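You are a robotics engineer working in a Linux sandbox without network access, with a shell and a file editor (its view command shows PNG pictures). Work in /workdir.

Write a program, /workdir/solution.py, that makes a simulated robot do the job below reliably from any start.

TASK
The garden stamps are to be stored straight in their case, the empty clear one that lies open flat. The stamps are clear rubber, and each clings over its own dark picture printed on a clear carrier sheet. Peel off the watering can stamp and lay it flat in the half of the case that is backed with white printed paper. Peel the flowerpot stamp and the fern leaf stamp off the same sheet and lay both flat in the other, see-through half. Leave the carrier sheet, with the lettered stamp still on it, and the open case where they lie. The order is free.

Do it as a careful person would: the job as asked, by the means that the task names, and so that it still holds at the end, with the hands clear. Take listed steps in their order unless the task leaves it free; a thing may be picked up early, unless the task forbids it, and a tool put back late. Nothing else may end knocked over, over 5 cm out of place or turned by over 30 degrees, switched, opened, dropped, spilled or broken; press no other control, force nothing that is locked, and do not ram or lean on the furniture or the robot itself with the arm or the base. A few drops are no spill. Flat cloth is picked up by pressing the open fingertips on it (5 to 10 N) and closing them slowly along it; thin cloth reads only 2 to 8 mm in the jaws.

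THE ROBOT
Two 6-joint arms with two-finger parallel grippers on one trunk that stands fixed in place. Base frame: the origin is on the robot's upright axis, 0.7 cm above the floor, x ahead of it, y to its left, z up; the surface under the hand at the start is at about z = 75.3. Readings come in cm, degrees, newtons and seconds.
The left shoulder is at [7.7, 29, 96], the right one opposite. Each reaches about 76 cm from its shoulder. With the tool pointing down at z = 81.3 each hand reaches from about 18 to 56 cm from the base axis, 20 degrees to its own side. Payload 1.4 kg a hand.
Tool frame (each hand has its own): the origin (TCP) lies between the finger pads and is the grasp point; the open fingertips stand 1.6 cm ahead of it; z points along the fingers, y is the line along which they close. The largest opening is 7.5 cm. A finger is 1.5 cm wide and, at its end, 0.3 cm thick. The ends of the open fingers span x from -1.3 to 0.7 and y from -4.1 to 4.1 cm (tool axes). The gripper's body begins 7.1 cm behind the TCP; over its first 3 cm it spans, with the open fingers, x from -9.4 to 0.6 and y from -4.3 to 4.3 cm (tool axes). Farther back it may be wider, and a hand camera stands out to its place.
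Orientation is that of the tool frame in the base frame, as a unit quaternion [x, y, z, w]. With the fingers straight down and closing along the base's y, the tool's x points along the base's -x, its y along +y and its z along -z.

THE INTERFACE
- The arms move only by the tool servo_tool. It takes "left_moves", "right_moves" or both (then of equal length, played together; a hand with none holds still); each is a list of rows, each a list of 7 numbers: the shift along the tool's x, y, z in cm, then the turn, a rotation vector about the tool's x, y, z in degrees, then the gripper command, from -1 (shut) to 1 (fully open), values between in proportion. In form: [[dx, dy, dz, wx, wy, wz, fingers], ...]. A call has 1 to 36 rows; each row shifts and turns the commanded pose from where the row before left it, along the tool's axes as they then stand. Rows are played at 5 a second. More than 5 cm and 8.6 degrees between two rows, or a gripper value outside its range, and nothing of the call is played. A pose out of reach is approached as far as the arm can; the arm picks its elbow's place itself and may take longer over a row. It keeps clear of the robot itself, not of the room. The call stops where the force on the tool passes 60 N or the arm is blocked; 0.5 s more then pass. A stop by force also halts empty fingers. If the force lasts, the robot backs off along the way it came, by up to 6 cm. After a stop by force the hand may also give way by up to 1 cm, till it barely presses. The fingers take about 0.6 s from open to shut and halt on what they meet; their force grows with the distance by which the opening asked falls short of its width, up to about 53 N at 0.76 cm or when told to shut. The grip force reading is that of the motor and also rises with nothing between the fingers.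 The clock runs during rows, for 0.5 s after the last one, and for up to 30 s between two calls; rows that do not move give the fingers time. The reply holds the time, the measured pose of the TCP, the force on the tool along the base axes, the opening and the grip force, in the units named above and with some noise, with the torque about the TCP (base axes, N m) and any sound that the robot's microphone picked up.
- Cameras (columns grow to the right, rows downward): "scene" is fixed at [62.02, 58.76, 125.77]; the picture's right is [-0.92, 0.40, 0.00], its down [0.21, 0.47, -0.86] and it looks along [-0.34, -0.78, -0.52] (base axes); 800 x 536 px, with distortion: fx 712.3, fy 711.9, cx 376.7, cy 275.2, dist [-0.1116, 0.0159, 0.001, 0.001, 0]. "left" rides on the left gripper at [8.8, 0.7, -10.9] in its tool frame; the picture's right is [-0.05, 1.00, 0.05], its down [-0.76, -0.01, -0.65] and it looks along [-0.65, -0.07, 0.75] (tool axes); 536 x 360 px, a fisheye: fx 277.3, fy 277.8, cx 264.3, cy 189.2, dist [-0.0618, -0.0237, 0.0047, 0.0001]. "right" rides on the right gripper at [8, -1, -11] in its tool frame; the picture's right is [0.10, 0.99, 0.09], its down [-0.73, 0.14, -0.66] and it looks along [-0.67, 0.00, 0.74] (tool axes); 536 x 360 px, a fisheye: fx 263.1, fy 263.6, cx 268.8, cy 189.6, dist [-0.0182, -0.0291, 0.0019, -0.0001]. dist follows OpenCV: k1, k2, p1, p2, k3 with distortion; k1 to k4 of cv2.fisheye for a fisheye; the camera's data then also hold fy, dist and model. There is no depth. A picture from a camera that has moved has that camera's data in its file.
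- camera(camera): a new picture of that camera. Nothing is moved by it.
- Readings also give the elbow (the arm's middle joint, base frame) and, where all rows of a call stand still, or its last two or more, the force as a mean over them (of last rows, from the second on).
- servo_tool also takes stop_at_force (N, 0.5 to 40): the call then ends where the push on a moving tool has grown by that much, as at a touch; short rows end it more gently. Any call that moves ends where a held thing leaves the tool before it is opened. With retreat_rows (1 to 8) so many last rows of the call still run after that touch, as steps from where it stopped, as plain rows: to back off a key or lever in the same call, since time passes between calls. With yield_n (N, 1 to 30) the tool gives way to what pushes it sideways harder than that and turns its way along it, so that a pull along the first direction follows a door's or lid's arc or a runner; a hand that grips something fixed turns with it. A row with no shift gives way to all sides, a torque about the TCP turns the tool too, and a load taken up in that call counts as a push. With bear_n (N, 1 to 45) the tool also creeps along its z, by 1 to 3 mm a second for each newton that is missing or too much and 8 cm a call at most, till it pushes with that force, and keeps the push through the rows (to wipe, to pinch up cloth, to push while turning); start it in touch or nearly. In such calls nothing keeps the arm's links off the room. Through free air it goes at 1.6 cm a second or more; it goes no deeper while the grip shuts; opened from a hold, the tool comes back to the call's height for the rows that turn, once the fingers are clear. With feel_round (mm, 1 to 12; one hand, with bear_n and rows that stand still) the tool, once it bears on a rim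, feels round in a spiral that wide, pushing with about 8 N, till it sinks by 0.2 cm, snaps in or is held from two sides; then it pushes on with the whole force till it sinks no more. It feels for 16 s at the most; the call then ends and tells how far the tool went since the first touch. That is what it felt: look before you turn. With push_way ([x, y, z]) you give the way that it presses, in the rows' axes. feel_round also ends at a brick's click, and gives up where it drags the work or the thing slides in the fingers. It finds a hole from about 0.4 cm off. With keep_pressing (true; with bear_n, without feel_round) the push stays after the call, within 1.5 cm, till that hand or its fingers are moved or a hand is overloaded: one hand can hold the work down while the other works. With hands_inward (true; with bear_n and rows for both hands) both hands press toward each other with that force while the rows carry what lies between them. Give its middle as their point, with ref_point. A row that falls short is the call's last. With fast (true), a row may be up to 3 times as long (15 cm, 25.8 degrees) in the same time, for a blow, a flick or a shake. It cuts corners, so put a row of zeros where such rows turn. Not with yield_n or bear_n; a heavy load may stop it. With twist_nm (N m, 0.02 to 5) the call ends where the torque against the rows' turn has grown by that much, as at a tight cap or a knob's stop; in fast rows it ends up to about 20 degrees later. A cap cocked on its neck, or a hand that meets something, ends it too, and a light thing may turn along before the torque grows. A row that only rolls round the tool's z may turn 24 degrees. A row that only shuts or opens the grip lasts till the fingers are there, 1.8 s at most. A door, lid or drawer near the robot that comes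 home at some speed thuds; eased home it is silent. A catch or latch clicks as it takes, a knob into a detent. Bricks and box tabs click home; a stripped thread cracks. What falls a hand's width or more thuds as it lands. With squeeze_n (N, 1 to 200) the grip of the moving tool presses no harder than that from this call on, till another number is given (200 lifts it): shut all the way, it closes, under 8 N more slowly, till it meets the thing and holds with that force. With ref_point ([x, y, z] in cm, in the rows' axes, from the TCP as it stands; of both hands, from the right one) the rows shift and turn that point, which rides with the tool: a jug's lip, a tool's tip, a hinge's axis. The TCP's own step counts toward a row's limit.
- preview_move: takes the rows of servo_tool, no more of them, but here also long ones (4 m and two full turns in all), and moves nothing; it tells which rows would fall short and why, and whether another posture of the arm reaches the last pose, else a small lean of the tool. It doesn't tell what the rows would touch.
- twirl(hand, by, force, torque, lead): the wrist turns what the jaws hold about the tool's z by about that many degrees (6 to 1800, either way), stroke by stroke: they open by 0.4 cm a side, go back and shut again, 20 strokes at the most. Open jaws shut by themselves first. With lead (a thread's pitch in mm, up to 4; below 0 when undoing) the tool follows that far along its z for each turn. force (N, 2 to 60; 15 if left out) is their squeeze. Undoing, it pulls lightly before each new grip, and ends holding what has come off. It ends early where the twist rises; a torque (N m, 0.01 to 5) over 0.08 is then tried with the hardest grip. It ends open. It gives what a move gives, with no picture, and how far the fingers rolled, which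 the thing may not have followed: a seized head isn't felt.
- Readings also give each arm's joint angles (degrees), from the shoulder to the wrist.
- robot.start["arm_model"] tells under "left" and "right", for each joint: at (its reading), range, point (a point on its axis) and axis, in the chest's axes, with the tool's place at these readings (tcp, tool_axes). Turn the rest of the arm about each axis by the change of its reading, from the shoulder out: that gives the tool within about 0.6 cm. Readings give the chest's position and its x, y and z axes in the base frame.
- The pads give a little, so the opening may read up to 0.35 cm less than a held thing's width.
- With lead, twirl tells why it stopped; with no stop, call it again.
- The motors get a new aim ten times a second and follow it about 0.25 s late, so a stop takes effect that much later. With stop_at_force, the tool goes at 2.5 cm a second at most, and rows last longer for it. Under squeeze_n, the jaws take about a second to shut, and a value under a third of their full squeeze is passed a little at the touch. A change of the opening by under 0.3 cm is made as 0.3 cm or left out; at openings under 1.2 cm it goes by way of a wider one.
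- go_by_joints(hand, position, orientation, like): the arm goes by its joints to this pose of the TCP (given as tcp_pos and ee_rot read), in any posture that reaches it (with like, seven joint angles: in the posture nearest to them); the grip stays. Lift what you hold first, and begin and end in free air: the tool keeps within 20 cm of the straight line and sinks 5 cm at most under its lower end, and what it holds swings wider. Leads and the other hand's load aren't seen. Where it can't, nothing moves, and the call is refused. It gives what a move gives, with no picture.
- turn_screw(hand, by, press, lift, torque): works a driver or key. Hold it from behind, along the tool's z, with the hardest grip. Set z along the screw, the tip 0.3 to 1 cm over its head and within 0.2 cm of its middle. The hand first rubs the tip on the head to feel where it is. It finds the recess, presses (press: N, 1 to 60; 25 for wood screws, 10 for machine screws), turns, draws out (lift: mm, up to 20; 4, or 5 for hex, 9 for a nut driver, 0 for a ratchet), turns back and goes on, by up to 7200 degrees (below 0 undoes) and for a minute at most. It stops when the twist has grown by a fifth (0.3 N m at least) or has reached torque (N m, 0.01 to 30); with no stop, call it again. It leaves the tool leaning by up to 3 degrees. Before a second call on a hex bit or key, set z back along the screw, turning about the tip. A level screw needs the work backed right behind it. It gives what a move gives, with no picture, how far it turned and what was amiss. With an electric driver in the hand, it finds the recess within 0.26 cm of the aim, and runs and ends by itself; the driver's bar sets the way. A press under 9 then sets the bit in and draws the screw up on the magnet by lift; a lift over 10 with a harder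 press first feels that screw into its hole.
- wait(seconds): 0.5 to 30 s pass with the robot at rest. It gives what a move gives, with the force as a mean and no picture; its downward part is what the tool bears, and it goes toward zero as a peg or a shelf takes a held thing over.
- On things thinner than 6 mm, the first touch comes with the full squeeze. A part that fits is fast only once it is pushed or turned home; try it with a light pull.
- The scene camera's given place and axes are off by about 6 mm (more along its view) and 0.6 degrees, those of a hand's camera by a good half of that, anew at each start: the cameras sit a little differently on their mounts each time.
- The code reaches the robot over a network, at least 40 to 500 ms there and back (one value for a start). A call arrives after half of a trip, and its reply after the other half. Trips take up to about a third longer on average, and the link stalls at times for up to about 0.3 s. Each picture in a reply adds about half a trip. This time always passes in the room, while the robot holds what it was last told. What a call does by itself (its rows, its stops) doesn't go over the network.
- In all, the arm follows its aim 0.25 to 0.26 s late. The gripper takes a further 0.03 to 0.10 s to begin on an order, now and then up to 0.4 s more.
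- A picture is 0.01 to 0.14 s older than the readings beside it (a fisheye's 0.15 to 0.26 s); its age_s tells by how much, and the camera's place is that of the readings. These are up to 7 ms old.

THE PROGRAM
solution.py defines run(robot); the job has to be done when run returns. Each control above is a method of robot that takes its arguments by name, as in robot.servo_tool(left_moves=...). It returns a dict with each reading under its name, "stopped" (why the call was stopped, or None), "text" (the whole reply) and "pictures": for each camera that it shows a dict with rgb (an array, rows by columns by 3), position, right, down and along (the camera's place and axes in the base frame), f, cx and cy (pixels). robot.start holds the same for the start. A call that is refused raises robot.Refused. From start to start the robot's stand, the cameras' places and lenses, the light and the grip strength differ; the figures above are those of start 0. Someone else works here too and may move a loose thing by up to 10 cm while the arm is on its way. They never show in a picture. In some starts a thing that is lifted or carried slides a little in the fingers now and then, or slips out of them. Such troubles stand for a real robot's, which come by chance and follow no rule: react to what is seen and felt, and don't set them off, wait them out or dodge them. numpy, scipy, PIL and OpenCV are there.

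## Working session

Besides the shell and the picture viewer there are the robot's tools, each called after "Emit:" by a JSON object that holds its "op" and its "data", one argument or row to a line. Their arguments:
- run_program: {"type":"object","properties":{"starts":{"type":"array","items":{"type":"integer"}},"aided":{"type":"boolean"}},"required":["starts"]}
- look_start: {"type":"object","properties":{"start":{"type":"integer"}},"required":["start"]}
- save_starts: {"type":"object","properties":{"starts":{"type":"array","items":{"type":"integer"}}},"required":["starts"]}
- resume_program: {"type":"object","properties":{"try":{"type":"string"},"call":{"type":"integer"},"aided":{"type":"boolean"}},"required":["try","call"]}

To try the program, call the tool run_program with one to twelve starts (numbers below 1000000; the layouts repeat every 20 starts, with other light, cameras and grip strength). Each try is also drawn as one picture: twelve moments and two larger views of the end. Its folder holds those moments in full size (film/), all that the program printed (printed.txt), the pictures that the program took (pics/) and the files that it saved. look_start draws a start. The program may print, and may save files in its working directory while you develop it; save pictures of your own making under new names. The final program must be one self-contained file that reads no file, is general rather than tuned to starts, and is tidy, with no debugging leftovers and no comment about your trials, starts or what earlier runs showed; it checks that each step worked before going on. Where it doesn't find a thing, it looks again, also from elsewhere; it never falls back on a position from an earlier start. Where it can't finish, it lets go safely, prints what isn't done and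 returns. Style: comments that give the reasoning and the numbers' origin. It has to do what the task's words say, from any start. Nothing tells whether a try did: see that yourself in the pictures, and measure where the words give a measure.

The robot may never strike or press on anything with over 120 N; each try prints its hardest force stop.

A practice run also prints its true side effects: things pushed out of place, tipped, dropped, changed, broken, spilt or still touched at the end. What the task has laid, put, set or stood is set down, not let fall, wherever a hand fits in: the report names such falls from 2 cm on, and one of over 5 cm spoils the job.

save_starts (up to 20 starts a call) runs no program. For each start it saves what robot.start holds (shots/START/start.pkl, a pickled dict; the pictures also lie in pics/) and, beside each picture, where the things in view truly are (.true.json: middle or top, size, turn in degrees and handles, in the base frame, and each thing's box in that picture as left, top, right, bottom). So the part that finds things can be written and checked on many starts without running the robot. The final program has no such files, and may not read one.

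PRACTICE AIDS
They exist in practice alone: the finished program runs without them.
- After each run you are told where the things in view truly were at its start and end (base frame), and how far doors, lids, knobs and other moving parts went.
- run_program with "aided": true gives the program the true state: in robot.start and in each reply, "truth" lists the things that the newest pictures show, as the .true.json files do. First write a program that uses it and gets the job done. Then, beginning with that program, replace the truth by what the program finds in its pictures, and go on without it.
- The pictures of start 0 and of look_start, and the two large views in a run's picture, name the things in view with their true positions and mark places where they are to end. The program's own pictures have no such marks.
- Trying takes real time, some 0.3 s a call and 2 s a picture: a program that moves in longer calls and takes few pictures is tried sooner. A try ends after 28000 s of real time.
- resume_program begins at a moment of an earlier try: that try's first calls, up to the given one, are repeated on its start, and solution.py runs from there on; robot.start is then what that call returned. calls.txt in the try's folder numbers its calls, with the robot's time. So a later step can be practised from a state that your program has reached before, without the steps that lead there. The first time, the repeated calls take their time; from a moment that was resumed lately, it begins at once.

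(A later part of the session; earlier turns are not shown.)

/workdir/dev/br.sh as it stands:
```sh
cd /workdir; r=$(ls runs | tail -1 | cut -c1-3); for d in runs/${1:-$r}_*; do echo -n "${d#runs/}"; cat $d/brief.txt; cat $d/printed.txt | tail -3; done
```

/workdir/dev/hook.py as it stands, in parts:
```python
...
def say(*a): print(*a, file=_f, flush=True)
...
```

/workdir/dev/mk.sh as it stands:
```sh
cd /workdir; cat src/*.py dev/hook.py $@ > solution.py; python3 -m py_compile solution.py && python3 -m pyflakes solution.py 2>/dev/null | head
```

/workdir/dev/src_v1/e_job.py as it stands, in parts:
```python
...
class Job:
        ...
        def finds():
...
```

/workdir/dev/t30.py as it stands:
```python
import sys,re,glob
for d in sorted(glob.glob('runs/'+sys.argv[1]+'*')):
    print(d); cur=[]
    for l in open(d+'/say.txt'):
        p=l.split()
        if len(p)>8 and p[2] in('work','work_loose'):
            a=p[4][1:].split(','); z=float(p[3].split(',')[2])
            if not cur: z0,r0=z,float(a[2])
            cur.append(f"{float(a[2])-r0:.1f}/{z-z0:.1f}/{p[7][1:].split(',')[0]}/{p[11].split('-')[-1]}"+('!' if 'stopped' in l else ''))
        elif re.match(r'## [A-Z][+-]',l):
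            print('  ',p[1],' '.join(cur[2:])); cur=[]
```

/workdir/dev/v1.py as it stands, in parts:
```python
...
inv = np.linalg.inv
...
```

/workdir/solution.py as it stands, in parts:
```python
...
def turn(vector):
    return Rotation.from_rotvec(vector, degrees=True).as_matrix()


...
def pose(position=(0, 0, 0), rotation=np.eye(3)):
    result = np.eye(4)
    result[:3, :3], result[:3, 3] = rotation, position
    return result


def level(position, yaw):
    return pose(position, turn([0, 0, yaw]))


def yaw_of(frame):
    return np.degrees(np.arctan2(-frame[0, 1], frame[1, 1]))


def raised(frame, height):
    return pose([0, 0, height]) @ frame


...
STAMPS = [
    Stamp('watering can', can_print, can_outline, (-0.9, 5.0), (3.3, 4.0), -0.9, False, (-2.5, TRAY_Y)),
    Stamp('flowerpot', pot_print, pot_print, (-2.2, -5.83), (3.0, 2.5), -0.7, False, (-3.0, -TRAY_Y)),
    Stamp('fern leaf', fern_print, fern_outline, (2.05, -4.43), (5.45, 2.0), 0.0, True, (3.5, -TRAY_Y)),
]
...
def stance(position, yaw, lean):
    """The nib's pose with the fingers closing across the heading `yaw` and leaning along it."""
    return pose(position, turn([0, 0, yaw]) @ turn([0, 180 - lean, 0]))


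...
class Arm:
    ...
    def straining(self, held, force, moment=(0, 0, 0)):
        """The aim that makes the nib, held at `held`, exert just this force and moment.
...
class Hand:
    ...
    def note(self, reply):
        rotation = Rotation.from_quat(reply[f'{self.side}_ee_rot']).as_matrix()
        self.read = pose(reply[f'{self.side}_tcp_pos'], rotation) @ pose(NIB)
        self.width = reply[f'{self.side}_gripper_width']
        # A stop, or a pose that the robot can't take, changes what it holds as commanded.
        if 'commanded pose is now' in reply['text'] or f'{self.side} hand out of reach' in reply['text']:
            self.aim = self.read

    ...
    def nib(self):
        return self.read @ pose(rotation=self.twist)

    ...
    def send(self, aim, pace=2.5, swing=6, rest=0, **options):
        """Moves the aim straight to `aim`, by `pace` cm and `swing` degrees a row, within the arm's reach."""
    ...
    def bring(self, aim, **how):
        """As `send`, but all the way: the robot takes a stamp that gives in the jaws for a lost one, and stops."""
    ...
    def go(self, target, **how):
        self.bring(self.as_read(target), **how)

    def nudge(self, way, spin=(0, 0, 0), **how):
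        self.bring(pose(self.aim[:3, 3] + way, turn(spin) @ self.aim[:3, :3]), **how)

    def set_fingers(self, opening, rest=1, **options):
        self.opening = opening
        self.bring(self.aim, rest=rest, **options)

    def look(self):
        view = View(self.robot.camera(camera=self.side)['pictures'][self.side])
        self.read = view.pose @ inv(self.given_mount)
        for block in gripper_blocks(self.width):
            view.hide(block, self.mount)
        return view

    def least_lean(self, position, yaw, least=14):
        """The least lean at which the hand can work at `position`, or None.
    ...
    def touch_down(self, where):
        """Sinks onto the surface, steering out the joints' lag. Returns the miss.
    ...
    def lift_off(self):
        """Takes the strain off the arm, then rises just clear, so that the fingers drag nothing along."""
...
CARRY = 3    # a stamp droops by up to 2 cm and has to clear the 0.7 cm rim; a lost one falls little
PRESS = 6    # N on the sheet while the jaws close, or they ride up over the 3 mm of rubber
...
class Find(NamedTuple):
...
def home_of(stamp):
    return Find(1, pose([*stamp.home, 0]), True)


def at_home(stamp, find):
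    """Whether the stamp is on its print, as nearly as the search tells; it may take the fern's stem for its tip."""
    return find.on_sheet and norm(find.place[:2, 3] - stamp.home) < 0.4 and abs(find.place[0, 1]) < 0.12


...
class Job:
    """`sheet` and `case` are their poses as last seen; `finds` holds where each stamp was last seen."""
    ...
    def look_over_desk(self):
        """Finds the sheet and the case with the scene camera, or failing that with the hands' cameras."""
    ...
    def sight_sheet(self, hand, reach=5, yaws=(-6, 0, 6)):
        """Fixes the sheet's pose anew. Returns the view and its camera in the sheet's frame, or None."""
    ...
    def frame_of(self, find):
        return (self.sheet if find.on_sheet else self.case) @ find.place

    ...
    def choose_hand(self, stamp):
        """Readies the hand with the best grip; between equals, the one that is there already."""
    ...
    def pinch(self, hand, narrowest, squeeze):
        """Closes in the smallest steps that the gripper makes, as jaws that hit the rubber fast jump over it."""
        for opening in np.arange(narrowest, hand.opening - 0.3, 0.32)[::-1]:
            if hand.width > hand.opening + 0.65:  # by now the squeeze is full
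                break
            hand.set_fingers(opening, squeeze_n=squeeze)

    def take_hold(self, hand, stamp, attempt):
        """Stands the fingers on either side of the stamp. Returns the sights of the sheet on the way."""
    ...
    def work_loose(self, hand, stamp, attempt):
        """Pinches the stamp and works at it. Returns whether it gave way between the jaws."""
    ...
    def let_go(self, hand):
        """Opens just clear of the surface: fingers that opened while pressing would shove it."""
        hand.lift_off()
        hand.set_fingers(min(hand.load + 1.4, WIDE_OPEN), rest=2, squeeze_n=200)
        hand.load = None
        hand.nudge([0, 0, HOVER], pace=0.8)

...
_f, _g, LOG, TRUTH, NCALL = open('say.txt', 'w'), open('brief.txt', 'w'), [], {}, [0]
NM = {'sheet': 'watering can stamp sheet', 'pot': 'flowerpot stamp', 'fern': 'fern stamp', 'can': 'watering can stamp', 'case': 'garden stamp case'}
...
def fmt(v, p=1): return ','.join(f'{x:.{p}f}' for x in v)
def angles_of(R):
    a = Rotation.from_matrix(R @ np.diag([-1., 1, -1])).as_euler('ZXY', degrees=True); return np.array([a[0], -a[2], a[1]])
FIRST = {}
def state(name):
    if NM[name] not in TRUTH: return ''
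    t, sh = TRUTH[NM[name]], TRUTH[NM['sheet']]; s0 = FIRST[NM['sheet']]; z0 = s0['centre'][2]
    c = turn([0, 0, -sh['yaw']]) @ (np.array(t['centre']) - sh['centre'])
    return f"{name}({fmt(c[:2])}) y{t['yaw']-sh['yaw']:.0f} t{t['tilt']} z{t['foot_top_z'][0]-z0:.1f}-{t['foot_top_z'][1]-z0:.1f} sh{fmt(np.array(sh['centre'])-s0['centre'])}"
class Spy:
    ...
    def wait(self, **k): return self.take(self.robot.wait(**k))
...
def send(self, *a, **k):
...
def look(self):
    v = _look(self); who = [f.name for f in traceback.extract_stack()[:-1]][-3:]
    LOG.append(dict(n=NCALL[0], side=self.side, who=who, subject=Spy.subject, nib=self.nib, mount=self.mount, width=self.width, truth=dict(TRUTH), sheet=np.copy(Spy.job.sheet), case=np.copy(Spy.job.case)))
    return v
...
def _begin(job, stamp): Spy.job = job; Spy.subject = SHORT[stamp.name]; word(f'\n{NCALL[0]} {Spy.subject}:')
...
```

```bash
cd /workdir && cat > dev/t31.py <<'E'
import sys,re,glob,collections,numpy as np
np.set_printoptions(precision=1,suppress=True)
for d in sorted(glob.glob('runs/'+sys.argv[1]+'*')):
    last=np.zeros(2); acc=collections.defaultdict(lambda:np.zeros(2)); prev=''; ph=''
    for l in open(d+'/say.txt'):
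        p=l.split(); m=re.search(r' sh(-?[\d.]+),(-?[\d.]+)',l)
        if len(p)>8 and p[0].isdigit() and m:
            s=np.array([float(m[1]),float(m[2])])
            if p[2]!=ph: prev,ph=ph,p[2]
            acc[ph if ph not in('lift_off','touch_down') else prev+'>'+ph]+=s-last; last=s
    print(d[5:],last,{k:v for k,v in acc.items() if abs(v).max()>.35})
E
python3 dev/t31.py 028 | sed 's/array//g'; python3 dev/t31.py 026 | sed 's/array//g'; python3 dev/t31.py 027 | sed 's/array//g'
```

```text
028_start0 [0.9 6. ] {'pinch': ([-0. ,  1.3]), 'work': ([0.9, 3.5]), 'work>lift_off': ([0.2, 1.1])}
028_start14 [-0.4  0.2] {'work': ([-0.1,  0.5])}
028_start38 [0.1 6.8] {'pinch': ([0. , 2.1]), 'work': ([0.2, 3.9]), 'let_go': ([0. , 0.5])}
028_start4 [0.6 6. ] {'pinch': ([0.9, 2.2]), 'pinch>lift_off': ([-0.4, -0.2]), 'stand_on>touch_down': ([1.2, 0.8]), 'work': ([-1.2,  2.8])}
028_start5 [3.1 2.2] {'pinch': ([ 0.8, -1.6]), 'work': ([2.3, 3.7])}
028_start9 [ 2.6 -0.1] {'pinch': ([1.3, 1.1]), 'work': ([ 1.2, -1.6])}
026_start22 [0.  0.5] {'work_loose': ([0. , 0.4])}
026_start24 [-0.2  0.1] {}
026_start35 [0.1 0.3] {'work_loose': ([0. , 0.4])}
026_start38 [0.2 1.5] {'pinch': ([0. , 0.6]), 'work_loose': ([0.2, 0.9])}
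027_start0 [-2.  -1.1] {'pinch': ([-1.5,  0.5]), 'touch_down>lift_off': ([-1. , -0.1]), 'take_hold': ([ 0. , -1.8]), 'lift>touch_down': ([0.4, 0.2])}
027_start1 [0.1 0.2] {'work_loose': ([0.1, 0.4])}
027_start5 [-1.1 -1.3] {'pinch': ([ -0.8, -18.5]), 'work_loose': ([-0.6,  0.8]), 'take_hold': ([ 1.6, 17.2]), 'take_hold>lift_off': ([-1. , -0.9])}
027_start7 [0.  0.3] {}
027_start9 [0.8 5.6] {'stand_on': ([0. , 0.4]), 'pinch': ([ 0.8, -0.3]), 'work_loose': ([0. , 0.4]), 'lift>touch_down': ([ 0.4, -0.1]), 'take_hold': ([-0.6,  5.1])}
```

```bash
cd /workdir; grep -n -B2 -A1 ' take_hold ' runs/027_start9/say.txt | cut -c1-175 | head -30
```

```text
460-395 l pinch 61.81,2.32,76.12 a2.5,36.1,0.3 e2.7,-1.3,3.9 F1,-1,6 w4.74,2 fern(2.3,-5.1) y31 t1 z0.0-0.3 sh0.4,0.1,0.1
461-## w4.74@395
462:396 l take_hold 61.73,2.21,76.13 a2.3,35.7,-0.1 e2.6,-1.4,4.0 F-6,3,7 w6.96,0 fern(2.1,-5.0) y31 t1 z0.0-0.3 sh0.3,1.0,0.1
463-397 l lift_off 61.75,2.24,76.35 a2.1,35.8,0.3 e0.0,0.0,0.2 F-2,1,0 w6.96,0 fern(2.1,-5.0) y31 t1 z0.0-0.3 sh0.3,1.0,0.1
--
532-465 l pinch 62.05,3.42,76.07 a1.2,33.4,-0.1 e2.6,-1.4,3.8 F-5,3,6 w4.77,2 fern(2.1,-5.1) y31 t1 z0.0-0.4 sh0.4,1.2,0.1
533-## w4.77@465
534:466 l take_hold 62.09,3.29,76.10 a1.1,33.4,-0.3 e2.7,-1.6,3.8 F-0,-0,6 w6.99,0 fern(2.1,-5.1) y31 t1 z0.0-0.4 sh0.4,2.1,0.0
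535-467 l lift_off 62.08,3.26,76.36 a1.0,33.4,0.1 e-0.0,-0.0,0.3 F-8,5,1 w6.99,0 fern(2.1,-5.1) y31 t1 z0.0-0.4 sh0.3,2.2,0.0
--
590-521 l pinch 61.26,4.49,76.03 a0.3,31.4,0.2 e2.5,-1.1,3.6 F-5,3,6 w4.66,1 fern(2.1,-5.1) y31 t1 z0.0-0.3 sh0.2,2.2,0.1
591-## w4.66@521
592:522 l take_hold 61.14,4.38,76.02 a0.2,31.2,0.1 e2.4,-1.2,3.6 F-4,2,5 w6.96,0 fern(2.1,-5.1) y31 t1 z0.0-0.3 sh0.1,2.9,0.1
593-523 l lift_off 60.99,4.30,76.25 a0.1,31.0,0.4 e-0.2,-0.1,0.2 F6,-4,2 w6.96,0 fern(2.1,-5.1) y31 t1 z0.0-0.3 sh0.1,2.9,0.1
--
658-587 l pinch 61.55,5.25,75.99 a-0.5,30.9,0.2 e2.2,-1.1,3.6 F-5,2,7 w4.88,1 fern(2.1,-5.1) y31 t1 z0.0-0.3 sh0.4,2.8,0.1
659-## w4.88@587
660:588 l take_hold 61.53,5.07,76.01 a-0.5,30.9,0.1 e2.2,-1.3,3.7 F-7,4,6 w6.99,0 fern(2.2,-5.0) y31 t1 z0.0-0.3 sh0.3,3.5,0.1
661-589 l lift_off 61.51,4.99,76.26 a-0.7,30.9,0.2 e-0.0,-0.1,0.2 F11,-5,2 w6.99,0 fern(2.2,-5.0) y31 t1 z0.0-0.3 sh0.3,3.5,0.1
--
719-646 l pinch 60.85,5.89,75.98 a-0.9,29.4,0.3 e2.3,-1.2,3.4 F-6,3,6 w4.7,1 fern(2.2,-5.0) y31 t1 z0.0-0.3 sh0.3,3.4,0.1
720-## w4.7@646
721:647 l take_hold 60.81,5.93,75.98 a-0.7,29.2,0.2 e2.3,-1.2,3.4 F-5,2,7 w6.99,0 fern(2.2,-5.0) y32 t1 z0.0-0.3 sh0.2,3.0,0.1
722-648 l lift_off 60.77,5.93,76.17 a-0.8,29.2,0.2 e-0.0,0.0,0.2 F-14,8,1 w6.99,0 fern(2.2,-5.0) y32 t1 z0.0-0.3 sh0.2,3.0,0.1
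--
815-733 l pinch 61.89,5.42,76.14 a0.4,29.4,-0.1 e2.2,-1.4,3.5 F3,-0,5 w4.77,2 fern(2.0,-5.1) y33 t1 z0.0-0.3 sh0.3,3.1,0.1
816-## w4.77@733
817:734 l take_hold 61.77,5.34,76.14 a0.3,29.0,0.1 e2.0,-1.5,3.5 F-6,3,6 w6.96,0 fern(2.0,-5.2) y34 t1 z0.0-0.3 sh0.1,4.1,0.1
818-735 l lift_off 61.48,5.19,76.33 a0.1,29.1,0.2 e-0.3,-0.1,0.2 F10,-6,1 w6.99,0 fern(2.0,-5.2) y34 t1 z0.0-0.3 sh0.1,4.1,0.1
--
```

```bash
cd /workdir && grep -v -e '^FIT' -e '^CASE' -e touch_down runs/028_start38/say.txt | cut -c1-150 | sed -n 8,34p
```

```text
8 l look_over_desk 47.93,4.77,90.58 a-0.0,14.6,-0.3 e-0.1,-0.2,0.6 F-7,4,-2 w7.5,0 fern(1.9,-4.4) y0 t0 z0.0-0.3 sh0.0,0.0,0.0
## case0.46
10 l park 30.28,28.04,92.26 a0.2,15.2,-0.0 e0.3,0.0,0.3 F3,-1,2 w7.5,0 fern(1.9,-4.4) y0 t0 z0.0-0.3 sh0.0,0.0,0.0
11 r survey_sheet 48.07,-5.46,86.19 a-0.0,20.0,0.5 e0.0,-0.1,0.3 F-6,-4,-1 w7.5,0 fern(1.9,-4.4) y0 t0 z0.0-0.3 sh0.0,0.0,0.0
## cal0.05
14 r hover 51.95,-7.13,81.79 a7.6,15.0,-0.0 e0.3,0.1,0.8 F3,2,2 w6.59,0 fern(1.9,-4.4) y0 t0 z0.0-0.3 sh0.0,0.0,0.0
16 r hover 50.39,-7.23,80.47 a8.7,12.6,-1.1 e-0.3,-0.4,-1.0 F6,3,-1 w6.59,0 fern(1.9,-4.4) y0 t0 z0.0-0.3 sh0.0,0.0,0.0
39 r stand_on 51.35,-7.36,76.84 a8.1,14.0,0.3 e1.1,0.5,2.1 F-6,-4,6 w6.59,0 fern(1.9,-4.4) y0 t0 z0.0-0.3 sh0.0,0.0,0.0
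## | r14 n22 x-0.06
40 r pinch 51.32,-7.30,76.83 a8.1,14.1,0.3 e1.1,0.6,2.1 F-3,-2,6 w6.0,0 fern(1.9,-4.4) y0 t0 z0.0-0.3 sh0.0,0.0,0.0
41 r pinch 51.36,-7.35,76.84 a8.0,14.0,0.4 e1.1,0.5,2.1 F-3,-2,5 w5.62,0 fern(1.9,-4.4) y0 t0 z0.0-0.3 sh0.0,0.0,0.0
42 r pinch 51.35,-7.27,76.82 a8.1,14.1,0.4 e1.1,0.6,2.1 F-1,-1,4 w5.51,11 fern(1.9,-4.4) y0 t0 z0.0-0.3 sh0.0,0.0,0.0
43 r pinch 51.35,-7.27,76.82 a8.1,14.1,0.4 e1.1,0.6,2.1 F-2,-1,5 w5.51,10 fern(1.9,-4.4) y0 t0 z0.0-0.3 sh0.0,0.0,0.0
44 r pinch 51.34,-7.27,76.82 a8.1,14.1,0.4 e1.1,0.6,2.1 F-2,-0,5 w5.51,11 fern(1.9,-4.4) y0 t0 z0.0-0.3 sh0.0,0.0,0.0
## w5.51@44
45 r work 51.36,-7.24,76.81 a8.1,14.0,0.8 e1.1,0.0,2.1 F7,3,7 w5.53,12 fern(1.9,-4.4) y0 t0 z0.0-0.3 sh0.0,0.0,0.0
46 r work 51.35,-7.21,76.83 a8.1,14.1,0.9 e1.1,-0.3,2.1 F-3,-3,6 w5.53,12 fern(1.9,-4.4) y0 t0 z0.0-0.3 sh0.0,0.0,0.0
47 r work 51.34,-7.15,76.82 a8.2,14.0,1.1 e1.0,-0.5,2.0 F1,-0,6 w5.53,12 fern(1.9,-4.4) y0 t0 z0.0-0.3 sh0.0,0.0,0.0
48 r work 51.39,-7.17,76.81 a8.0,14.4,1.4 e1.1,-0.9,1.9 F-2,-1,6 w5.51,10 fern(1.9,-4.4) y0 t0 z0.0-0.3 sh0.0,0.0,0.0
49 r work 51.42,-7.06,77.00 a8.0,14.2,2.1 e0.0,0.0,0.0 F0,-0,0 w4.6,0 fern(2.1,-4.6) y0 t2 z0.1-1.7 sh0.0,0.3,0.0 stopped in row 1 (right hand): the h
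## LEFT@49:work
50 r work 51.39,-7.13,76.81 a8.1,14.4,1.0 e1.2,0.7,2.2 F-10,-5,6 w4.6,1 fern(2.1,-4.6) y0 t1 z0.1-1.6 sh0.0,0.3,0.0
51 r pinch 51.38,-7.15,76.83 a8.2,14.1,1.0 e1.1,0.7,2.2 F1,0,6 w4.41,0 fern(2.1,-4.7) y0 t1 z0.1-1.7 sh0.0,0.4,0.0
52 r pinch 51.37,-7.22,76.83 a8.3,14.0,0.7 e1.1,0.6,2.2 F-6,-3,6 w3.93,0 fern(2.1,-4.9) y0 t0 z0.1-1.9 sh0.0,0.5,0.0
53 r pinch 51.39,-7.13,76.81 a8.2,14.2,0.8 e1.2,0.7,2.2 F2,2,7 w3.72,0 fern(2.0,-4.7) y0 t1 z0.2-2.1 sh0.0,0.4,0.0
54 r pinch 51.34,-7.16,76.82 a8.3,14.0,0.7 e1.1,0.7,2.2 F-6,-3,4 w3.38,1 fern(2.1,-4.9) y0 t0 z0.2-2.1 sh0.0,0.5,0.0
## w3.38@54
```

```bash
cd /workdir && cat > dev/x8.py <<'E'
# repeated fern peels with variants; the fern is put back each time (it clings anew)
def zr(name='fern'):
    return np.array(TRUTH[NM[name]]['foot_top_z']) - FIRST[NM['sheet']]['centre'][2]
def rel(name='fern'):
    t, sh = TRUTH[NM[name]], TRUTH[NM['sheet']]
    c = turn([0, 0, -sh['yaw']]) @ (np.array(t['centre']) - sh['centre'])
    return level([c[0], c[1], 0], t['yaw'] - sh['yaw'])
def variant(S=12, P=6, side=-1, rest=0, pull=False):
    def work(job, hand):
        foot = hand.read; heading = turn([0, 0, yaw_of(foot)]); narrowest = 0.63 * hand.load
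        aims = [hand.arm.straining(foot, (0, 0, -P), heading @ [side * M, 0, 0]) for M in range(30, 181, 15)]
        if pull: aims = [hand.arm.straining(raised(foot, z), (0, 0, 2)) for z in np.arange(0, 5, .5)]
        k = 0
        for k, aim in enumerate(aims):
            if hand.width < 5.15 or hand.read[2, 3] > foot[2, 3] + 2.2: break
            hand.send(aim, pace=0.4, swing=1.5, squeeze_n=S, rest=rest)
        mark = f's{k}:{zr()[1]:.1f}'
        hand.bring(hand.arm.straining(foot, (0, 0, -PRESS)), pace=0.4, swing=1.5, squeeze_n=12)
        job.pinch(hand, narrowest, 12)
        return mark + ('' if zr()[1] > 1.8 else f':{zr()[1]:.1f}')
    return work
VARIANTS = dict(E=variant(), H=variant(S=25, side=1), F=variant(S=25), I=variant(S=25, pull=True), G=variant(S=45), J=variant(rest=8), L=variant(S=45, side=1), K=variant(S=25, P=2))
ROUNDS = 2
def _run(robot):
    global word
    job = Job(robot); st = STAMPS[2]; _begin(job, st); out = word
    word = lambda *a: say('##', *a)
    job.look_over_desk()
    names = list(VARIANTS) * ROUNDS; k = int(abs(FIRST[NM['sheet']]['centre'][1]) * 10) % len(names)
    for name in names[k:] + names[:k]:
        job.finds[st] = Find(1, rel(), True); h = job.choose_hand(st)
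        job.take_hold(h, st, 0); job.pinch(h, 4.7, 12); foot = h.nib; w = h.width
        back = inv(job.sheet) @ foot; back[2, 3] = 0; back[:2, 3] += st.home - job.finds[st].place[:2, 3]
        mark = VARIANTS[name](job, h) if w > 5.3 else job.pinch(h, 3.4, 12)
        if h.resisted: job.let_go(h); ok = False
        else: h.lift_off(); h.go(raised(foot, CARRY), pace=0.6, rest=2); job.sight_sheet(h); ok = zr()[0] > .6
        out(f"{name}{'+' if ok else '-'}[{angles_of(foot[:3,:3])[1]:.0f} {mark}{'' if abs(w-5.51)<.04 else f' w{w}'}]" if w > 5.3 else f'({w}{"+" if ok else "-"})')
        if ok:
            h.touch_down(lambda: job.sheet @ back); f = h.nib; job.let_go(h)
            h.set_fingers(0.6, rest=3); h.touch_down(lambda: raised(f, .3)); h.lift_off(); h.nudge([0, 0, 4]); h.look()
        else:
            h.set_fingers(7, squeeze_n=200); h.load = None
        if not at_home(st, Find(1, pose([0, 0, 0]) @ rel(), True)) and norm(rel()[:2, 3] - st.home) > 0.9 or abs(yaw_of(rel())) > 8: out(*state('fern').split()[:2])
E
sh dev/mk.sh dev/x8.py && python3 -c "import ast;ast.parse(open('solution.py').read())"
```

```text
(no output)
```

Emit:
{"op": "run_program", "data": {
  "starts": [9,38,0,4],
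  "aided": true
}}

```text
start 9: the program ran to its end; ended at 1931 s after 1618 calls; force stops 0; side effects: none; picture: runs/029_start9/film.png
truly, at the start (base frame, cm): watering can stamp middle [58.7, 12.7, 75.6], turned 4.0 degrees; garden stamp case cover tray top [40.9, 13.4, 75.5], turned -86.0 degrees; flowerpot stamp middle [57.6, 1.8, 75.6], turned 4.0 degrees; garden stamp case base tray top [42.0, -1.5, 75.5], turned -86.0 degrees; fern stamp middle [61.7, 3.5, 75.6], turned 4.0 degrees; garden stamp case middle [42.0, -1.6, 75.6], turned -86.0 degrees; garden stamp case lid middle [40.9, 14.0, 75.5], turned to 90.0 degrees (shut 0.0, open 90.0); garden stamp case sleeve middle [40.9, 13.5, 75.3], turned to -0.0 degrees (shut 0.0, open 5.0); garden stamp case spine middle [41.4, 6.0, 75.3], turned to 90.0 degrees (shut 0.0, open 90.0); watering can stamp sheet middle [59.4, 7.8, 75.4], turned 4.0 degrees; thank-you stamp middle [59.3, 8.4, 75.6], turned 4.0 degrees
truly, at the end (base frame, cm): watering can stamp middle [58.0, 15.4, 75.6], turned 3.0 degrees; garden stamp case cover tray top [40.9, 13.4, 75.5], turned -86.0 degrees; flowerpot stamp middle [56.6, 4.5, 75.6], turned 3.0 degrees; garden stamp case base tray top [42.0, -1.5, 75.5], turned -86.0 degrees; fern stamp middle [62.5, 5.5, 75.6], turned 57.0 degrees; watering can stamp sheet middle [58.5, 10.4, 75.4], turned 3.0 degrees; thank-you stamp middle [58.5, 11.0, 75.6], turned 3.0 degrees; desk mat middle [75.8, 11.2, 75.3], turned -87.0 degrees; moth stamp middle [80.8, 4.9, 75.6], turned -89.0 degrees; garden stamp case spine middle [41.4, 6.0, 75.3], turned to 90.0 degrees (shut 0.0, open 90.0); garden stamp case middle [42.0, -1.6, 75.6], turned -86.0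 degrees; best-wishes stamp middle [85.5, 5.0, 75.6], turned -89.0 degrees; daisy stamp sheet middle [85.7, 5.0, 75.4], turned -89.0 degrees; garden stamp case sleeve middle [40.9, 13.5, 75.3], turned to -0.0 degrees (shut 0.0, open 5.0); garden stamp case lid middle [40.9, 14.0, 75.5], turned to 90.0 degrees (shut 0.0, open 90.0); cardstock sheet middle [62.5, 33.1, 75.2], its own corners [[53.3, 39.2, 75.2], [53.7, 26.5, 75.2], [71.8, 27.1, 75.2], [71.4, 39.8, 75.2]], 100% lying open
truly, parts that move: garden stamp case lid turns from 0 (shut) to 90 (open) degrees: 90 at the start, 90 to 90 on the way, 90 at the end; garden stamp case sleeve turns from 0 (shut) to 5 (open) degrees: -0 at the start, -0 to -0 on the way, -0 at the end; garden stamp case spine turns from 0 (shut) to 90 (open) degrees: 90 at the start, 90 to 90 on the way, 90 at the end; tea stamp case spine turns from 0 (shut) to 90 (open) degrees: -0 at the start, -0 to -0 on the way, -0 at the end; tea stamp case sleeve turns from 0 (shut) to 5 (open) degrees: -0 at the start, -0 to -0 on the way, -0 at the end

start 38: the program ran to its end; ended at 1371 s after 1200 calls; force stops 0; side effects: none; picture: runs/029_start38/film.png
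truly, at the start (base frame, cm): watering can stamp middle [48.4, 2.5, 77.1], turned 6.0 degrees; garden stamp case cover tray top [30.6, 2.7, 77.1], turned -84.0 degrees; flowerpot stamp middle [47.6, -8.4, 77.1], turned 6.0 degrees; garden stamp case base tray top [32.0, -12.2, 77.1], turned -84.0 degrees; fern stamp middle [51.6, -6.6, 77.1], turned 6.0 degrees; garden stamp case middle [32.1, -12.3, 77.1], turned -84.0 degrees; cardstock sheet middle [50.6, 38.4, 76.8], its own corners [[40.8, 43.5, 76.8], [42.5, 30.9, 76.8], [60.4, 33.3, 76.8], [58.7, 45.9, 76.8]], 100% lying open; garden stamp case spine middle [31.3, -4.7, 76.9], turned to 90.0 degrees (shut 0.0, open 90.0); garden stamp case sleeve middle [30.5, 2.8, 76.8], turned to -0.0 degrees (shut 0.0, open 5.0); garden stamp case lid middle [30.5, 3.3, 77.0], turned to 90.0 degrees (shut 0.0, open 90.0); watering can stamp sheet middle [49.2, -2.4, 77.0], turned 6.0 degrees; thank-you stamp middle [49.1, -1.8, 77.1], turned 6.0 degrees; cardstock sheet middle [51.6, 23.0, 76.8], its own corners [[42.3, 28.9, 76.8], [42.9, 16.2, 76.8], [61.0, 17.0, 76.8], [60.4, 29.7, 76.8]], 100% lying open; tea label middle [66.7, 47.3, 76.8], turned -78.0 degrees; months label middle [69.3, 47.8, 76.8], turned -78.0 degrees; label liner middle [69.3, 47.8, 76.8], turned -78.0 degrees
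truly, at the end (base frame, cm): watering can stamp middle [48.5, 1.6, 77.2], turned 6.0 degrees; flowerpot stamp middle [47.6, -9.3, 77.2], turned 6.0 degrees; garden stamp case base tray top [32.0, -12.2, 77.1], turned -84.0 degrees; fern stamp middle [51.0, -6.6, 77.2], turned 11.0 degrees; watering can stamp sheet middle [49.3, -3.3, 77.0], turned 6.0 degrees; thank-you stamp middle [49.2, -2.7, 77.2], turned 6.0 degrees; desk mat middle [66.5, -1.7, 76.9], turned -84.0 degrees; garden stamp case spine middle [31.3, -4.7, 76.9], turned to 90.0 degrees (shut 0.0, open 90.0); garden stamp case middle [32.1, -12.3, 77.1], turned -84.0 degrees; moth stamp middle [72.4, -7.3, 77.1], turned -86.0 degrees; garden stamp case sleeve middle [30.5, 2.8, 76.8], turned to -0.0 degrees (shut 0.0, open 5.0); garden stamp case lid middle [30.5, 3.3, 77.0], turned to 90.0 degrees (shut 0.0, open 90.0); best-wishes stamp middle [77.0, -7.0, 77.1], turned -86.0 degrees; daisy stamp sheet middle [77.2, -7.0, 77.0], turned -86.0 degrees; cardstock sheet middle [51.6, 23.0, 76.8], its own corners [[42.3, 28.9, 76.8], [42.9, 16.2, 76.8], [61.0, 17.0, 76.8], [60.4, 29.7, 76.8]], 100% lying open; tea stamp case spine middle [69.5, -26.5, 78.1], turned to -0.0 degrees (shut 0.0, open 90.0)
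truly, parts that move: garden stamp case spine turns from 0 (shut) to 90 (open) degrees: 90 at the start, 90 to 90 on the way, 90 at the end; garden stamp case sleeve turns from 0 (shut) to 5 (open) degrees: -0 at the start, -0 to -0 on the way, -0 at the end; garden stamp case lid turns from 0 (shut) to 90 (open) degrees: 90 at the start, 90 to 90 on the way, 90 at the end; tea stamp case spine turns from 0 (shut) to 90 (open) degrees: -0 at the start, -0 to -0 on the way, -0 at the end; leaf stamp case spine turns from 0 (shut) to 90 (open) degrees: 0 at the start, 0 to 0 on the way, 0 at the end; butterfly stamp case spine turns from 0 (shut) to 90 (open) degrees: 0 at the start, 0 to 0 on the way, 0 at the end; tea stamp case sleeve turns from 0 (shut) to 5 (open) degrees: -0 at the start, -0 to -0 on the way, -0 at the end

start 0: the program ran to its end; ended at 1766 s after 1462 calls; force stops 0; side effects: none; picture: runs/029_start0/film.png
truly, at the start (base frame, cm): watering can stamp middle [56.4, 7.4, 75.7], turned 3.0 degrees; garden stamp case cover tray top [38.6, 8.5, 75.6], turned -87.0 degrees; flowerpot stamp middle [55.0, -3.5, 75.7], turned 3.0 degrees; garden stamp case base tray top [39.3, -6.4, 75.6], turned -87.0 degrees; fern stamp middle [59.1, -1.8, 75.7], turned 3.0 degrees; garden stamp case middle [39.3, -6.5, 75.7], turned -87.0 degrees; garden stamp case spine middle [38.9, 1.1, 75.4], turned to 90.0 degrees (shut 0.0, open 90.0); garden stamp case lid middle [38.6, 9.1, 75.6], turned to 90.0 degrees (shut 0.0, open 90.0); garden stamp case sleeve middle [38.6, 8.7, 75.4], turned to -0.0 degrees (shut 0.0, open 5.0); watering can stamp sheet middle [56.9, 2.4, 75.5], turned 3.0 degrees; thank-you stamp middle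 [56.9, 3.0, 75.7], turned 3.0 degrees; cardstock sheet middle [60.8, 27.6, 75.4], its own corners [[51.8, 34.1, 75.4], [51.7, 21.4, 75.4], [69.8, 21.2, 75.4], [69.9, 33.9, 75.4]], 100% lying open; tea stamp case spine middle [75.8, -22.8, 76.7], turned to -0.0 degrees (shut 0.0, open 90.0); desk mat middle [74.2, 3.2, 75.4], turned -87.0 degrees; tea stamp case sleeve middle [76.1, -29.4, 77.4], turned to -0.0 degrees (shut 0.0, open 5.0); tea stamp case lid middle [76.2, -29.9, 77.2], turned to -0.0 degrees (shut 0.0, open 90.0)
truly, at the end (base frame, cm): watering can stamp middle [56.7, 1.2, 75.8], turned 10.0 degrees; garden stamp case cover tray top [38.6, 8.5, 75.6], turned -87.0 degrees; flowerpot stamp middle [56.7, -9.8, 75.9], turned 10.0 degrees; garden stamp case base tray top [39.3, -6.4, 75.6], turned -87.0 degrees; fern stamp middle [60.9, -9.0, 75.9], turned 26.0 degrees; watering can stamp sheet middle [58.0, -3.8, 75.7], turned 10.0 degrees; thank-you stamp middle [57.9, -3.2, 75.9], turned 10.0 degrees; desk mat middle [75.0, -0.8, 75.5], turned -80.0 degrees; tea stamp case spine middle [75.8, -22.8, 76.7], turned to -0.0 degrees (shut 0.0, open 90.0); moth stamp middle [81.6, -5.5, 75.8], turned -83.0 degrees; garden stamp case middle [39.3, -6.5, 75.7], turned -87.0 degrees; tea stamp case sleeve middle [76.1, -29.4, 77.4], turned to -0.0 degrees (shut 0.0, open 5.0); garden stamp case spine middle [38.9, 1.1, 75.4], turned to 90.0 degrees (shut 0.0, open 90.0); tea stamp case lid middle [76.2, -29.9, 77.2], turned to -0.0 degrees (shut 0.0, open 90.0); tea stamp case middle [76.1, -29.5, 76.3], turned -87.0 degrees; daisy stamp sheet middle [86.5, -4.9, 75.7], turned -83.0 degrees
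truly, parts that move: garden stamp case spine turns from 0 (shut) to 90 (open) degrees: 90 at the start, 90 to 90 on the way, 90 at the end; garden stamp case lid turns from 0 (shut) to 90 (open) degrees: 90 at the start, 90 to 90 on the way, 90 at the end; garden stamp case sleeve turns from 0 (shut) to 5 (open) degrees: -0 at the start, -0 to -0 on the way, -0 at the end; tea stamp case spine turns from 0 (shut) to 90 (open) degrees: -0 at the start, -0 to -0 on the way, -0 at the end; tea stamp case sleeve turns from 0 (shut) to 5 (open) degrees: -0 at the start, -0 to -0 on the way, -0 at the end; tea stamp case lid turns from 0 (shut) to 90 (open) degrees: -0 at the start, -0 to -0 on the way, -0 at the end

start 4: the program ran to its end; ended at 1768 s after 1385 calls; force stops 0; side effects: none; picture: runs/029_start4/film.png
truly, at the start (base frame, cm): watering can stamp middle [60.1, 10.0, 77.3], turned 6.0 degrees; garden stamp case cover tray top [42.2, 10.0, 77.2], turned -84.0 degrees; flowerpot stamp middle [59.3, -1.0, 77.3], turned 6.0 degrees; garden stamp case base tray top [43.8, -4.8, 77.2], turned -84.0 degrees; fern stamp middle [63.4, 0.9, 77.3], turned 6.0 degrees; garden stamp case middle [43.8, -4.9, 77.3], turned -84.0 degrees; garden stamp case lid middle [42.2, 10.6, 77.2], turned to 90.0 degrees (shut 0.0, open 90.0); garden stamp case sleeve middle [42.2, 10.2, 77.0], turned to -0.0 degrees (shut 0.0, open 5.0); garden stamp case spine middle [43.0, 2.7, 77.1], turned to 90.0 degrees (shut 0.0, open 90.0); watering can stamp sheet middle [60.9, 5.0, 77.2], turned 6.0 degrees; thank-you stamp middle [60.8, 5.6, 77.3], turned 6.0 degrees; cardstock sheet middle [63.2, 30.4, 77.0], its own corners [[53.9, 36.3, 77.0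], [54.5, 23.6, 77.0], [72.6, 24.6, 77.0], [71.9, 37.2, 77.0]], 100% lying open
truly, at the end (base frame, cm): watering can stamp middle [58.6, 6.5, 77.4], turned 9.0 degrees; garden stamp case cover tray top [42.2, 10.0, 77.2], turned -84.0 degrees; flowerpot stamp middle [58.3, -4.5, 77.5], turned 9.0 degrees; garden stamp case base tray top [43.8, -4.8, 77.2], turned -84.0 degrees; fern stamp middle [62.2, -2.4, 77.5], turned -30.0 degrees; watering can stamp sheet middle [59.6, 1.6, 77.3], turned 9.0 degrees; thank-you stamp middle [59.5, 2.2, 77.5], turned 9.0 degrees; desk mat middle [76.7, 4.2, 77.2], turned -81.0 degrees; garden stamp case middle [43.8, -4.9, 77.3], turned -84.0 degrees; garden stamp case spine middle [43.0, 2.7, 77.1], turned to 90.0 degrees (shut 0.0, open 90.0); moth stamp middle [83.0, -1.2, 77.5], turned -83.0 degrees; garden stamp case sleeve middle [42.2, 10.2, 77.0], turned to -0.0 degrees (shut 0.0, open 5.0); garden stamp case lid middle [42.2, 10.6, 77.2], turned to 90.0 degrees (shut 0.0, open 90.0); tea stamp case spine middle [81.3, -19.0, 78.3], turned to -0.0 degrees (shut 0.0, open 90.0); best-wishes stamp middle [87.6, -0.7, 77.5], turned -83.0 degrees; daisy stamp sheet middle [87.8, -0.6, 77.3], turned -83.0 degrees
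truly, parts that move: garden stamp case lid turns from 0 (shut) to 90 (open) degrees: 90 at the start, 90 to 90 on the way, 90 at the end; garden stamp case sleeve turns from 0 (shut) to 5 (open) degrees: -0 at the start, -0 to -0 on the way, -0 at the end; garden stamp case spine turns from 0 (shut) to 90 (open) degrees: 90 at the start, 90 to 90 on the way, 90 at the end; tea stamp case spine turns from 0 (shut) to 90 (open) degrees: -0 at the start, -0 to -0 on the way, -0 at the end; tea stamp case sleeve turns from 0 (shut) to 5 (open) degrees: -0 at the start, -0 to -0 on the way, -0 at the end
```

```bash
cd /workdir; sh dev/br.sh 029 | sed 's/029_/\n&/g'
```

```text
029_start0
0 fern: E-[27 s6:0.4:0.4] H+[30 s8:1.8] (4.71+) fern(3.5,-5.6) y12 (5.29-) fern(2.9,-5.8) y12 G+[30 s5:1.9 w5.57] fern(1.2,-4.9) y10 J-[23 s1:0.4:0.4] fern(1.3,-4.9) y11 L-[25 s1:0.4:0.4 w5.36] fern(1.3,-4.8) y10 K+[25 s4:1.5 w5.75] fern(1.4,-5.4) y9 E+[27 s5:1.6] fern(3.2,-5.5) y22 H+[30 s7:1.8] fern(1.7,-4.7) y21 F-[25 s5:0.7:0.4 w5.82] fern(2.2,-4.8) y17 I-[25 s7:2.2:0.5 w5.75] fern(2.1,-4.9) y17 G-[26 s7:0.5:0.5] fern(2.1,-4.8) y16 J+[26 s3:1.8] fern(1.5,-4.7) y17 (5.13-) fern(0.9,-4.2) y16 K+[24 s3:1.6] fern(2.0,-5.6) y16 
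029_start38
0 fern: E+[14 s6:1.8] H+[14 s8:1.7] F+[15 s6:1.6] I-[15 s8:2.6:0.3] G-[15 s6:0.6:0.3] J+[14 s4:1.6] L+[14 s6:1.4] K+[14 s7:1.7] E+[14 s5:1.6] H-[14 s7:0.3:0.3] F+[14 s6:1.6] I+[14 s7:4.0] G+[14 s4:1.5] J+[14 s4:1.7] L-[14 s9:0.3:0.3] fern(1.4,-3.5) y5 (2.17-) fern(1.3,-3.5) y5 
029_start4
0 fern: 158 !! right hand out of reach, approached as far as the arm can: row 1 (row 1: the arm is stretched; short by 0.3 cm
F+[39 s3:1.8] I+[40 s9:2.3] G-[35 s6:1.1:0.4] J-[35 s4:0.4:0.4] fern(2.3,-4.2) y-11 L-[40 s6:0.5:0.4] fern(1.5,-4.3) y-25 K-[42 s6:0.4:0.4] fern(1.5,-4.3) y-25 E-[42 s7:0.4:0.4] fern(2.0,-4.2) y-35 H+[42 s5:1.7 w5.8] fern(2.1,-4.4) y-34 F-[42 s6:1.2:0.4] fern(2.0,-4.8) y-38 829 !! left hand out of reach, approached as far as the arm can: row 4 (row 4: the arm is stretched; short by 0.8 cm 
I-[42 s1:0.5:0.4] fern(1.8,-4.8) y-38 G-[44 s1:0.5:0.5] fern(1.9,-4.8) y-38 J+[44 s4:2.0] fern(1.3,-4.0) y-38 L-[42 s5:0.4:0.4] fern(1.4,-3.9) y-38 K+[42 s5:2.0] fern(1.7,-3.8) y-38 (5.03-) fern(1.4,-3.4) y-38 H+[43 s5:1.4] fern(1.9,-4.4) y-39 
029_start9
0 fern: L-[34 s5:1.0:0.3] K+[35 s5:1.8] E+[40 s5:1.9] H-[37 s6:0.4:0.3] F-[33 s5:1.6:0.3] (4.85-) fern(2.2,-5.1) y22 G-[44 s5:0.4:0.3] fern(2.2,-5.3) y21 J-[43 s4:0.3:0.3] fern(2.2,-5.2) y21 L-[46 s1:0.3:0.3 w5.44] fern(2.2,-5.2) y21 K-[43 s3:0.8:0.4] fern(2.4,-5.2) y22 (4.77-) fern(3.7,-5.0) y54 (2.18-) fern(3.7,-5.0) y54 (2.18-) fern(3.8,-5.1) y54 (2.15-) fern(3.8,-5.0) y55 (2.18-) fern(3.7,-5.0) y54 (2.18-) fern(3.7,-5.1) y54 
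```

```bash
cd /workdir
cat > dev/t30.py <<'E'
import sys,re,glob
for d in sorted(glob.glob('runs/'+sys.argv[1]+'*')):
    cur=[]
    for l in open(d+'/say.txt'):
        p=l.split()
        if len(p)>12 and p[0].isdigit() and (p[2] in('work','work_loose') or cur and p[2]=='pinch'):
            a=p[4][1:].split(','); z=float(p[3].split(',')[2])
            if not cur: z0,r0=z,float(a[2])
            cur.append(f"      {p[0]} {p[2]} r{float(a[2])-r0:.1f} dz{z-z0:.1f} {p[7]} {p[8]} {p[9]} {p[10]} {p[11]} {p[12]}"+(' !' if 'stopped' in l else ''))
        elif re.match(r'## ([A-Z][+-]|\()',l):
            if re.search(sys.argv[2],l): print(d[5:],l.strip()); print('\n'.join(cur[int(sys.argv[3]):][:8]))
            cur=[]
E
python3 dev/t30.py 029 'L-.34|F-.33|G-.35|J-.35|J\+.14 s4:1.6' 2
```

```text
029_start38 ## J+[14 s4:1.6]
      418 work r-1.0 dz0.0 w5.51,10 fern(1.6,-4.7) y4 t0 z0.0-0.4 sh-0.9,-1.2,0.0
      419 work r-1.7 dz0.0 w4.79,1 fern(1.6,-4.4) y5 t2 z0.1-1.6 sh-0.8,-1.5,0.0
      420 work r-1.0 dz0.0 w4.77,0 fern(1.6,-4.4) y5 t2 z0.1-1.6 sh-0.8,-1.5,0.0
      421 pinch r-0.6 dz0.1 w4.5,1 fern(1.6,-4.5) y5 t2 z0.2-1.8 sh-0.8,-1.2,0.0 !
      422 pinch r-0.1 dz0.0 w4.41,0 fern(1.4,-4.6) y5 t1 z0.1-1.8 sh-0.8,-1.2,0.0
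      423 pinch r0.3 dz-0.0 w3.9,1 fern(1.5,-4.4) y5 t1 z0.2-2.0 sh-0.8,-1.3,0.0
      424 pinch r0.2 dz-0.0 w3.7,0 fern(1.5,-4.4) y5 t1 z0.2-2.1 sh-0.8,-1.3,0.0
      425 pinch r0.3 dz0.0 w3.25,1 fern(1.4,-4.5) y5 t1 z0.3-2.2 sh-0.8,-1.2,0.0
029_start4 ## G-[35 s6:1.1:0.4]
      349 work r-0.1 dz-0.0 w5.46,47 fern(1.9,-4.6) y0 t0 z0.1-0.4 sh-1.2,-1.8,0.1
      350 work r-0.3 dz-0.0 w5.46,47 fern(1.9,-4.6) y0 t0 z0.1-0.4 sh-1.2,-1.8,0.1
      351 work r-0.7 dz-0.1 w5.46,47 fern(1.9,-4.6) y0 t1 z0.1-0.5 sh-1.2,-1.8,0.1
      352 work r-2.0 dz0.3 w4.54,1 fern(1.8,-4.1) y1 t20 z0.1-1.1 sh-1.2,-2.4,0.1
      353 work r-2.0 dz0.8 w4.85,0 fern(1.8,-4.3) y1 t0 z0.1-0.4 sh-1.2,-2.4,0.1 !
      354 work r-0.5 dz0.2 w4.85,0 fern(1.8,-4.3) y1 t0 z0.1-0.4 sh-1.2,-2.4,0.1
      355 pinch r-0.4 dz0.1 w4.52,0 fern(1.8,-4.2) y1 t0 z0.1-0.4 sh-1.2,-2.5,0.1
      356 pinch r-0.1 dz0.1 w4.22,0 fern(1.9,-4.3) y1 t0 z0.1-0.4 sh-1.2,-2.5,0.1
029_start4 ## J-[35 s4:0.4:0.4]
      393 work r-0.8 dz0.0 w5.36,1 fern(1.8,-4.2) y1 t8 z0.1-1.0 sh-1.1,-2.9,0.1
      394 work r-2.0 dz0.5 w4.73,0 fern(2.2,-4.2) y-12 t0 z0.1-0.4 sh-0.9,-2.9,0.1 !
      395 work r-0.5 dz-0.0 w4.73,0 fern(2.2,-4.2) y-12 t0 z0.1-0.4 sh-0.9,-2.9,0.1
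      396 pinch r-0.5 dz0.0 w4.51,4 fern(2.2,-4.2) y-12 t0 z0.1-0.4 sh-0.9,-2.9,0.1
      397 pinch r-0.6 dz0.0 w4.23,2 fern(2.3,-4.2) y-11 t0 z0.1-0.4 sh-1.0,-2.9,0.1
      398 pinch r-0.7 dz0.0 w3.79,3 fern(2.3,-4.2) y-11 t0 z0.1-0.4 sh-1.0,-2.8,0.1
      399 pinch r-0.9 dz0.0 w3.55,4 fern(2.3,-4.2) y-11 t0 z0.1-0.4 sh-1.0,-2.8,0.1
029_start9 ## L-[34 s5:1.0:0.3]
      34 work r0.4 dz-0.0 w5.48,39 fern(2.1,-4.5) y0 t0 z0.0-0.4 sh-0.1,0.1,0.0
      35 work r0.4 dz-0.0 w5.48,39 fern(2.1,-4.5) y0 t0 z0.0-0.4 sh-0.1,0.1,0.0
      36 work r1.7 dz-0.0 w4.74,1 fern(2.1,-4.6) y6 t11 z-0.1-1.0 sh0.1,0.3,0.0
      37 work r1.0 dz0.4 w4.74,0 fern(2.2,-4.6) y6 t3 z0.0-0.5 sh0.3,0.2,0.0 !
      38 work r0.1 dz-0.1 w4.7,0 fern(2.2,-4.6) y6 t3 z0.0-0.5 sh0.3,0.2,0.0
      39 pinch r-0.1 dz-0.1 w4.4,1 fern(2.2,-4.6) y6 t1 z0.0-0.3 sh0.3,0.2,0.0
      40 pinch r0.1 dz-0.0 w4.14,2 fern(2.2,-4.6) y6 t0 z0.0-0.3 sh0.3,0.2,0.0
      41 pinch r0.3 dz-0.1 w3.74,0 fern(2.3,-4.6) y6 t1 z0.0-0.3 sh0.3,0.2,0.0
029_start9 ## F-[33 s5:1.6:0.3]
      366 work r-0.3 dz-0.1 w5.48,25 fern(1.3,-4.3) y7 t1 z0.0-0.3 sh0.3,0.2,0.0
      367 work r-0.8 dz-0.0 w5.48,25 fern(1.3,-4.3) y7 t0 z0.0-0.3 sh0.3,0.2,0.0
      368 work r-2.4 dz0.3 w4.74,1 fern(1.4,-4.7) y7 t20 z-0.2-1.6 sh0.6,-0.2,0.0 !
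      369 work r-1.6 dz-0.1 w4.74,0 fern(1.6,-4.9) y8 t0 z0.0-0.4 sh0.6,-0.2,0.0
      370 pinch r-1.5 dz0.0 w4.44,1 fern(1.6,-4.9) y8 t0 z0.0-0.4 sh0.6,-0.1,0.0
      371 pinch r-1.5 dz0.0 w4.18,2 fern(1.6,-4.8) y8 t0 z0.0-0.3 sh0.6,-0.1,0.0
      372 pinch r-1.2 dz0.0 w3.77,3 fern(1.6,-4.9) y8 t0 z0.0-0.3 sh0.6,-0.1,0.0
      373 pinch r-1.1 dz-0.0 w3.51,3 fern(1.6,-4.8) y8 t0 z0.0-0.3 sh0.6,-0.2,0.0
```

```bash
cd /workdir
python3 - <<'E'
s=open('dev/x8.py').read()
a,b=s.index('def variant'),s.index('def _run')
s=s[:a]+'''def variant(S=12, P=2, side=-1, dwell=1.5, step=10, to=4.75):
    def work(job, hand):
        foot = hand.read; heading = turn([0, 0, yaw_of(foot)]); narrowest = 0.63 * hand.load
        if abs(to - hand.opening) > .2: hand.set_fingers(to, squeeze_n=S)
        free = lambda r: r[hand.side + '_grip_force'] < 6 or hand.width < 5.15
        for M in range(30, 151, step):
            r = hand.send(hand.arm.straining(foot, (0, 0, -P), heading @ [side * M, 0, 0]), pace=0.4, swing=1.5, squeeze_n=S); how = '!' if r['stopped'] else 'm'
            if free(r): break
            if dwell:
                r = job.robot.wait(seconds=dwell); hand.note(r); how = 'w'
                say(NCALL[0], hand.side[0], 'work', f"{fmt(hand.nib[:3,3],2)} a{fmt(angles_of(hand.nib[:3,:3]))} wait - w{hand.width},{r[hand.side+'_grip_force']:.0f} {state('fern')}")
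                if free(r): break
        mark = f'{how}{M}:{zr()[1]:.1f}'
        hand.bring(hand.arm.straining(foot, (0, 0, -max(P, 3))), pace=0.4, swing=1.5, squeeze_n=12)
        job.pinch(hand, narrowest, 12)
        return mark + ('' if zr()[1] > 1.8 else f':{zr()[1]:.1f}')
    return work
VARIANTS = dict(M=variant(), N=variant(side=1), O=variant(S=20), P=variant(dwell=0, step=15), Q=variant(to=5.1), R=variant(side=1, S=20, to=5.1))
ROUNDS = 3
'''+s[b:]
s=s.replace("back = inv(job.sheet) @ foot; back[2, 3] = 0; back[:2, 3] += st.home - job.finds[st].place[:2, 3]","back = home_of(st).place @ inv(job.frame_of(job.finds[st])) @ foot; back = stance([*back[:2, 3], 0], yaw_of(back), 0); y0 = yaw_of(rel())")
s=s.replace("else job.pinch(h, 3.4, 12)","else job.work_loose(h, st, 1)")
s=s.replace("            h.touch_down(lambda: job.sheet @ back);","            t = job.sheet @ back; back = stance(back[:3, 3], yaw_of(back), h.least_lean(t[:3, 3], yaw_of(t)) or 46); h.go(raised(job.sheet @ back, CARRY), swing=3, pace=.6)\n            h.touch_down(lambda: job.sheet @ back);")
s=s[:s.index("        if not at_home")]+"        if abs(yaw_of(rel())) > 8 or zr()[1] > .55: out(f'y{yaw_of(rel()):.0f}' + ('z' if zr()[1] > .55 else ''))\n"
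open('dev/x9.py','w').write(s)
E
sh dev/mk.sh dev/x9.py && python3 -m pyflakes solution.py 2>&1 | head
```

```text
python3.13: No module named pyflakes
```

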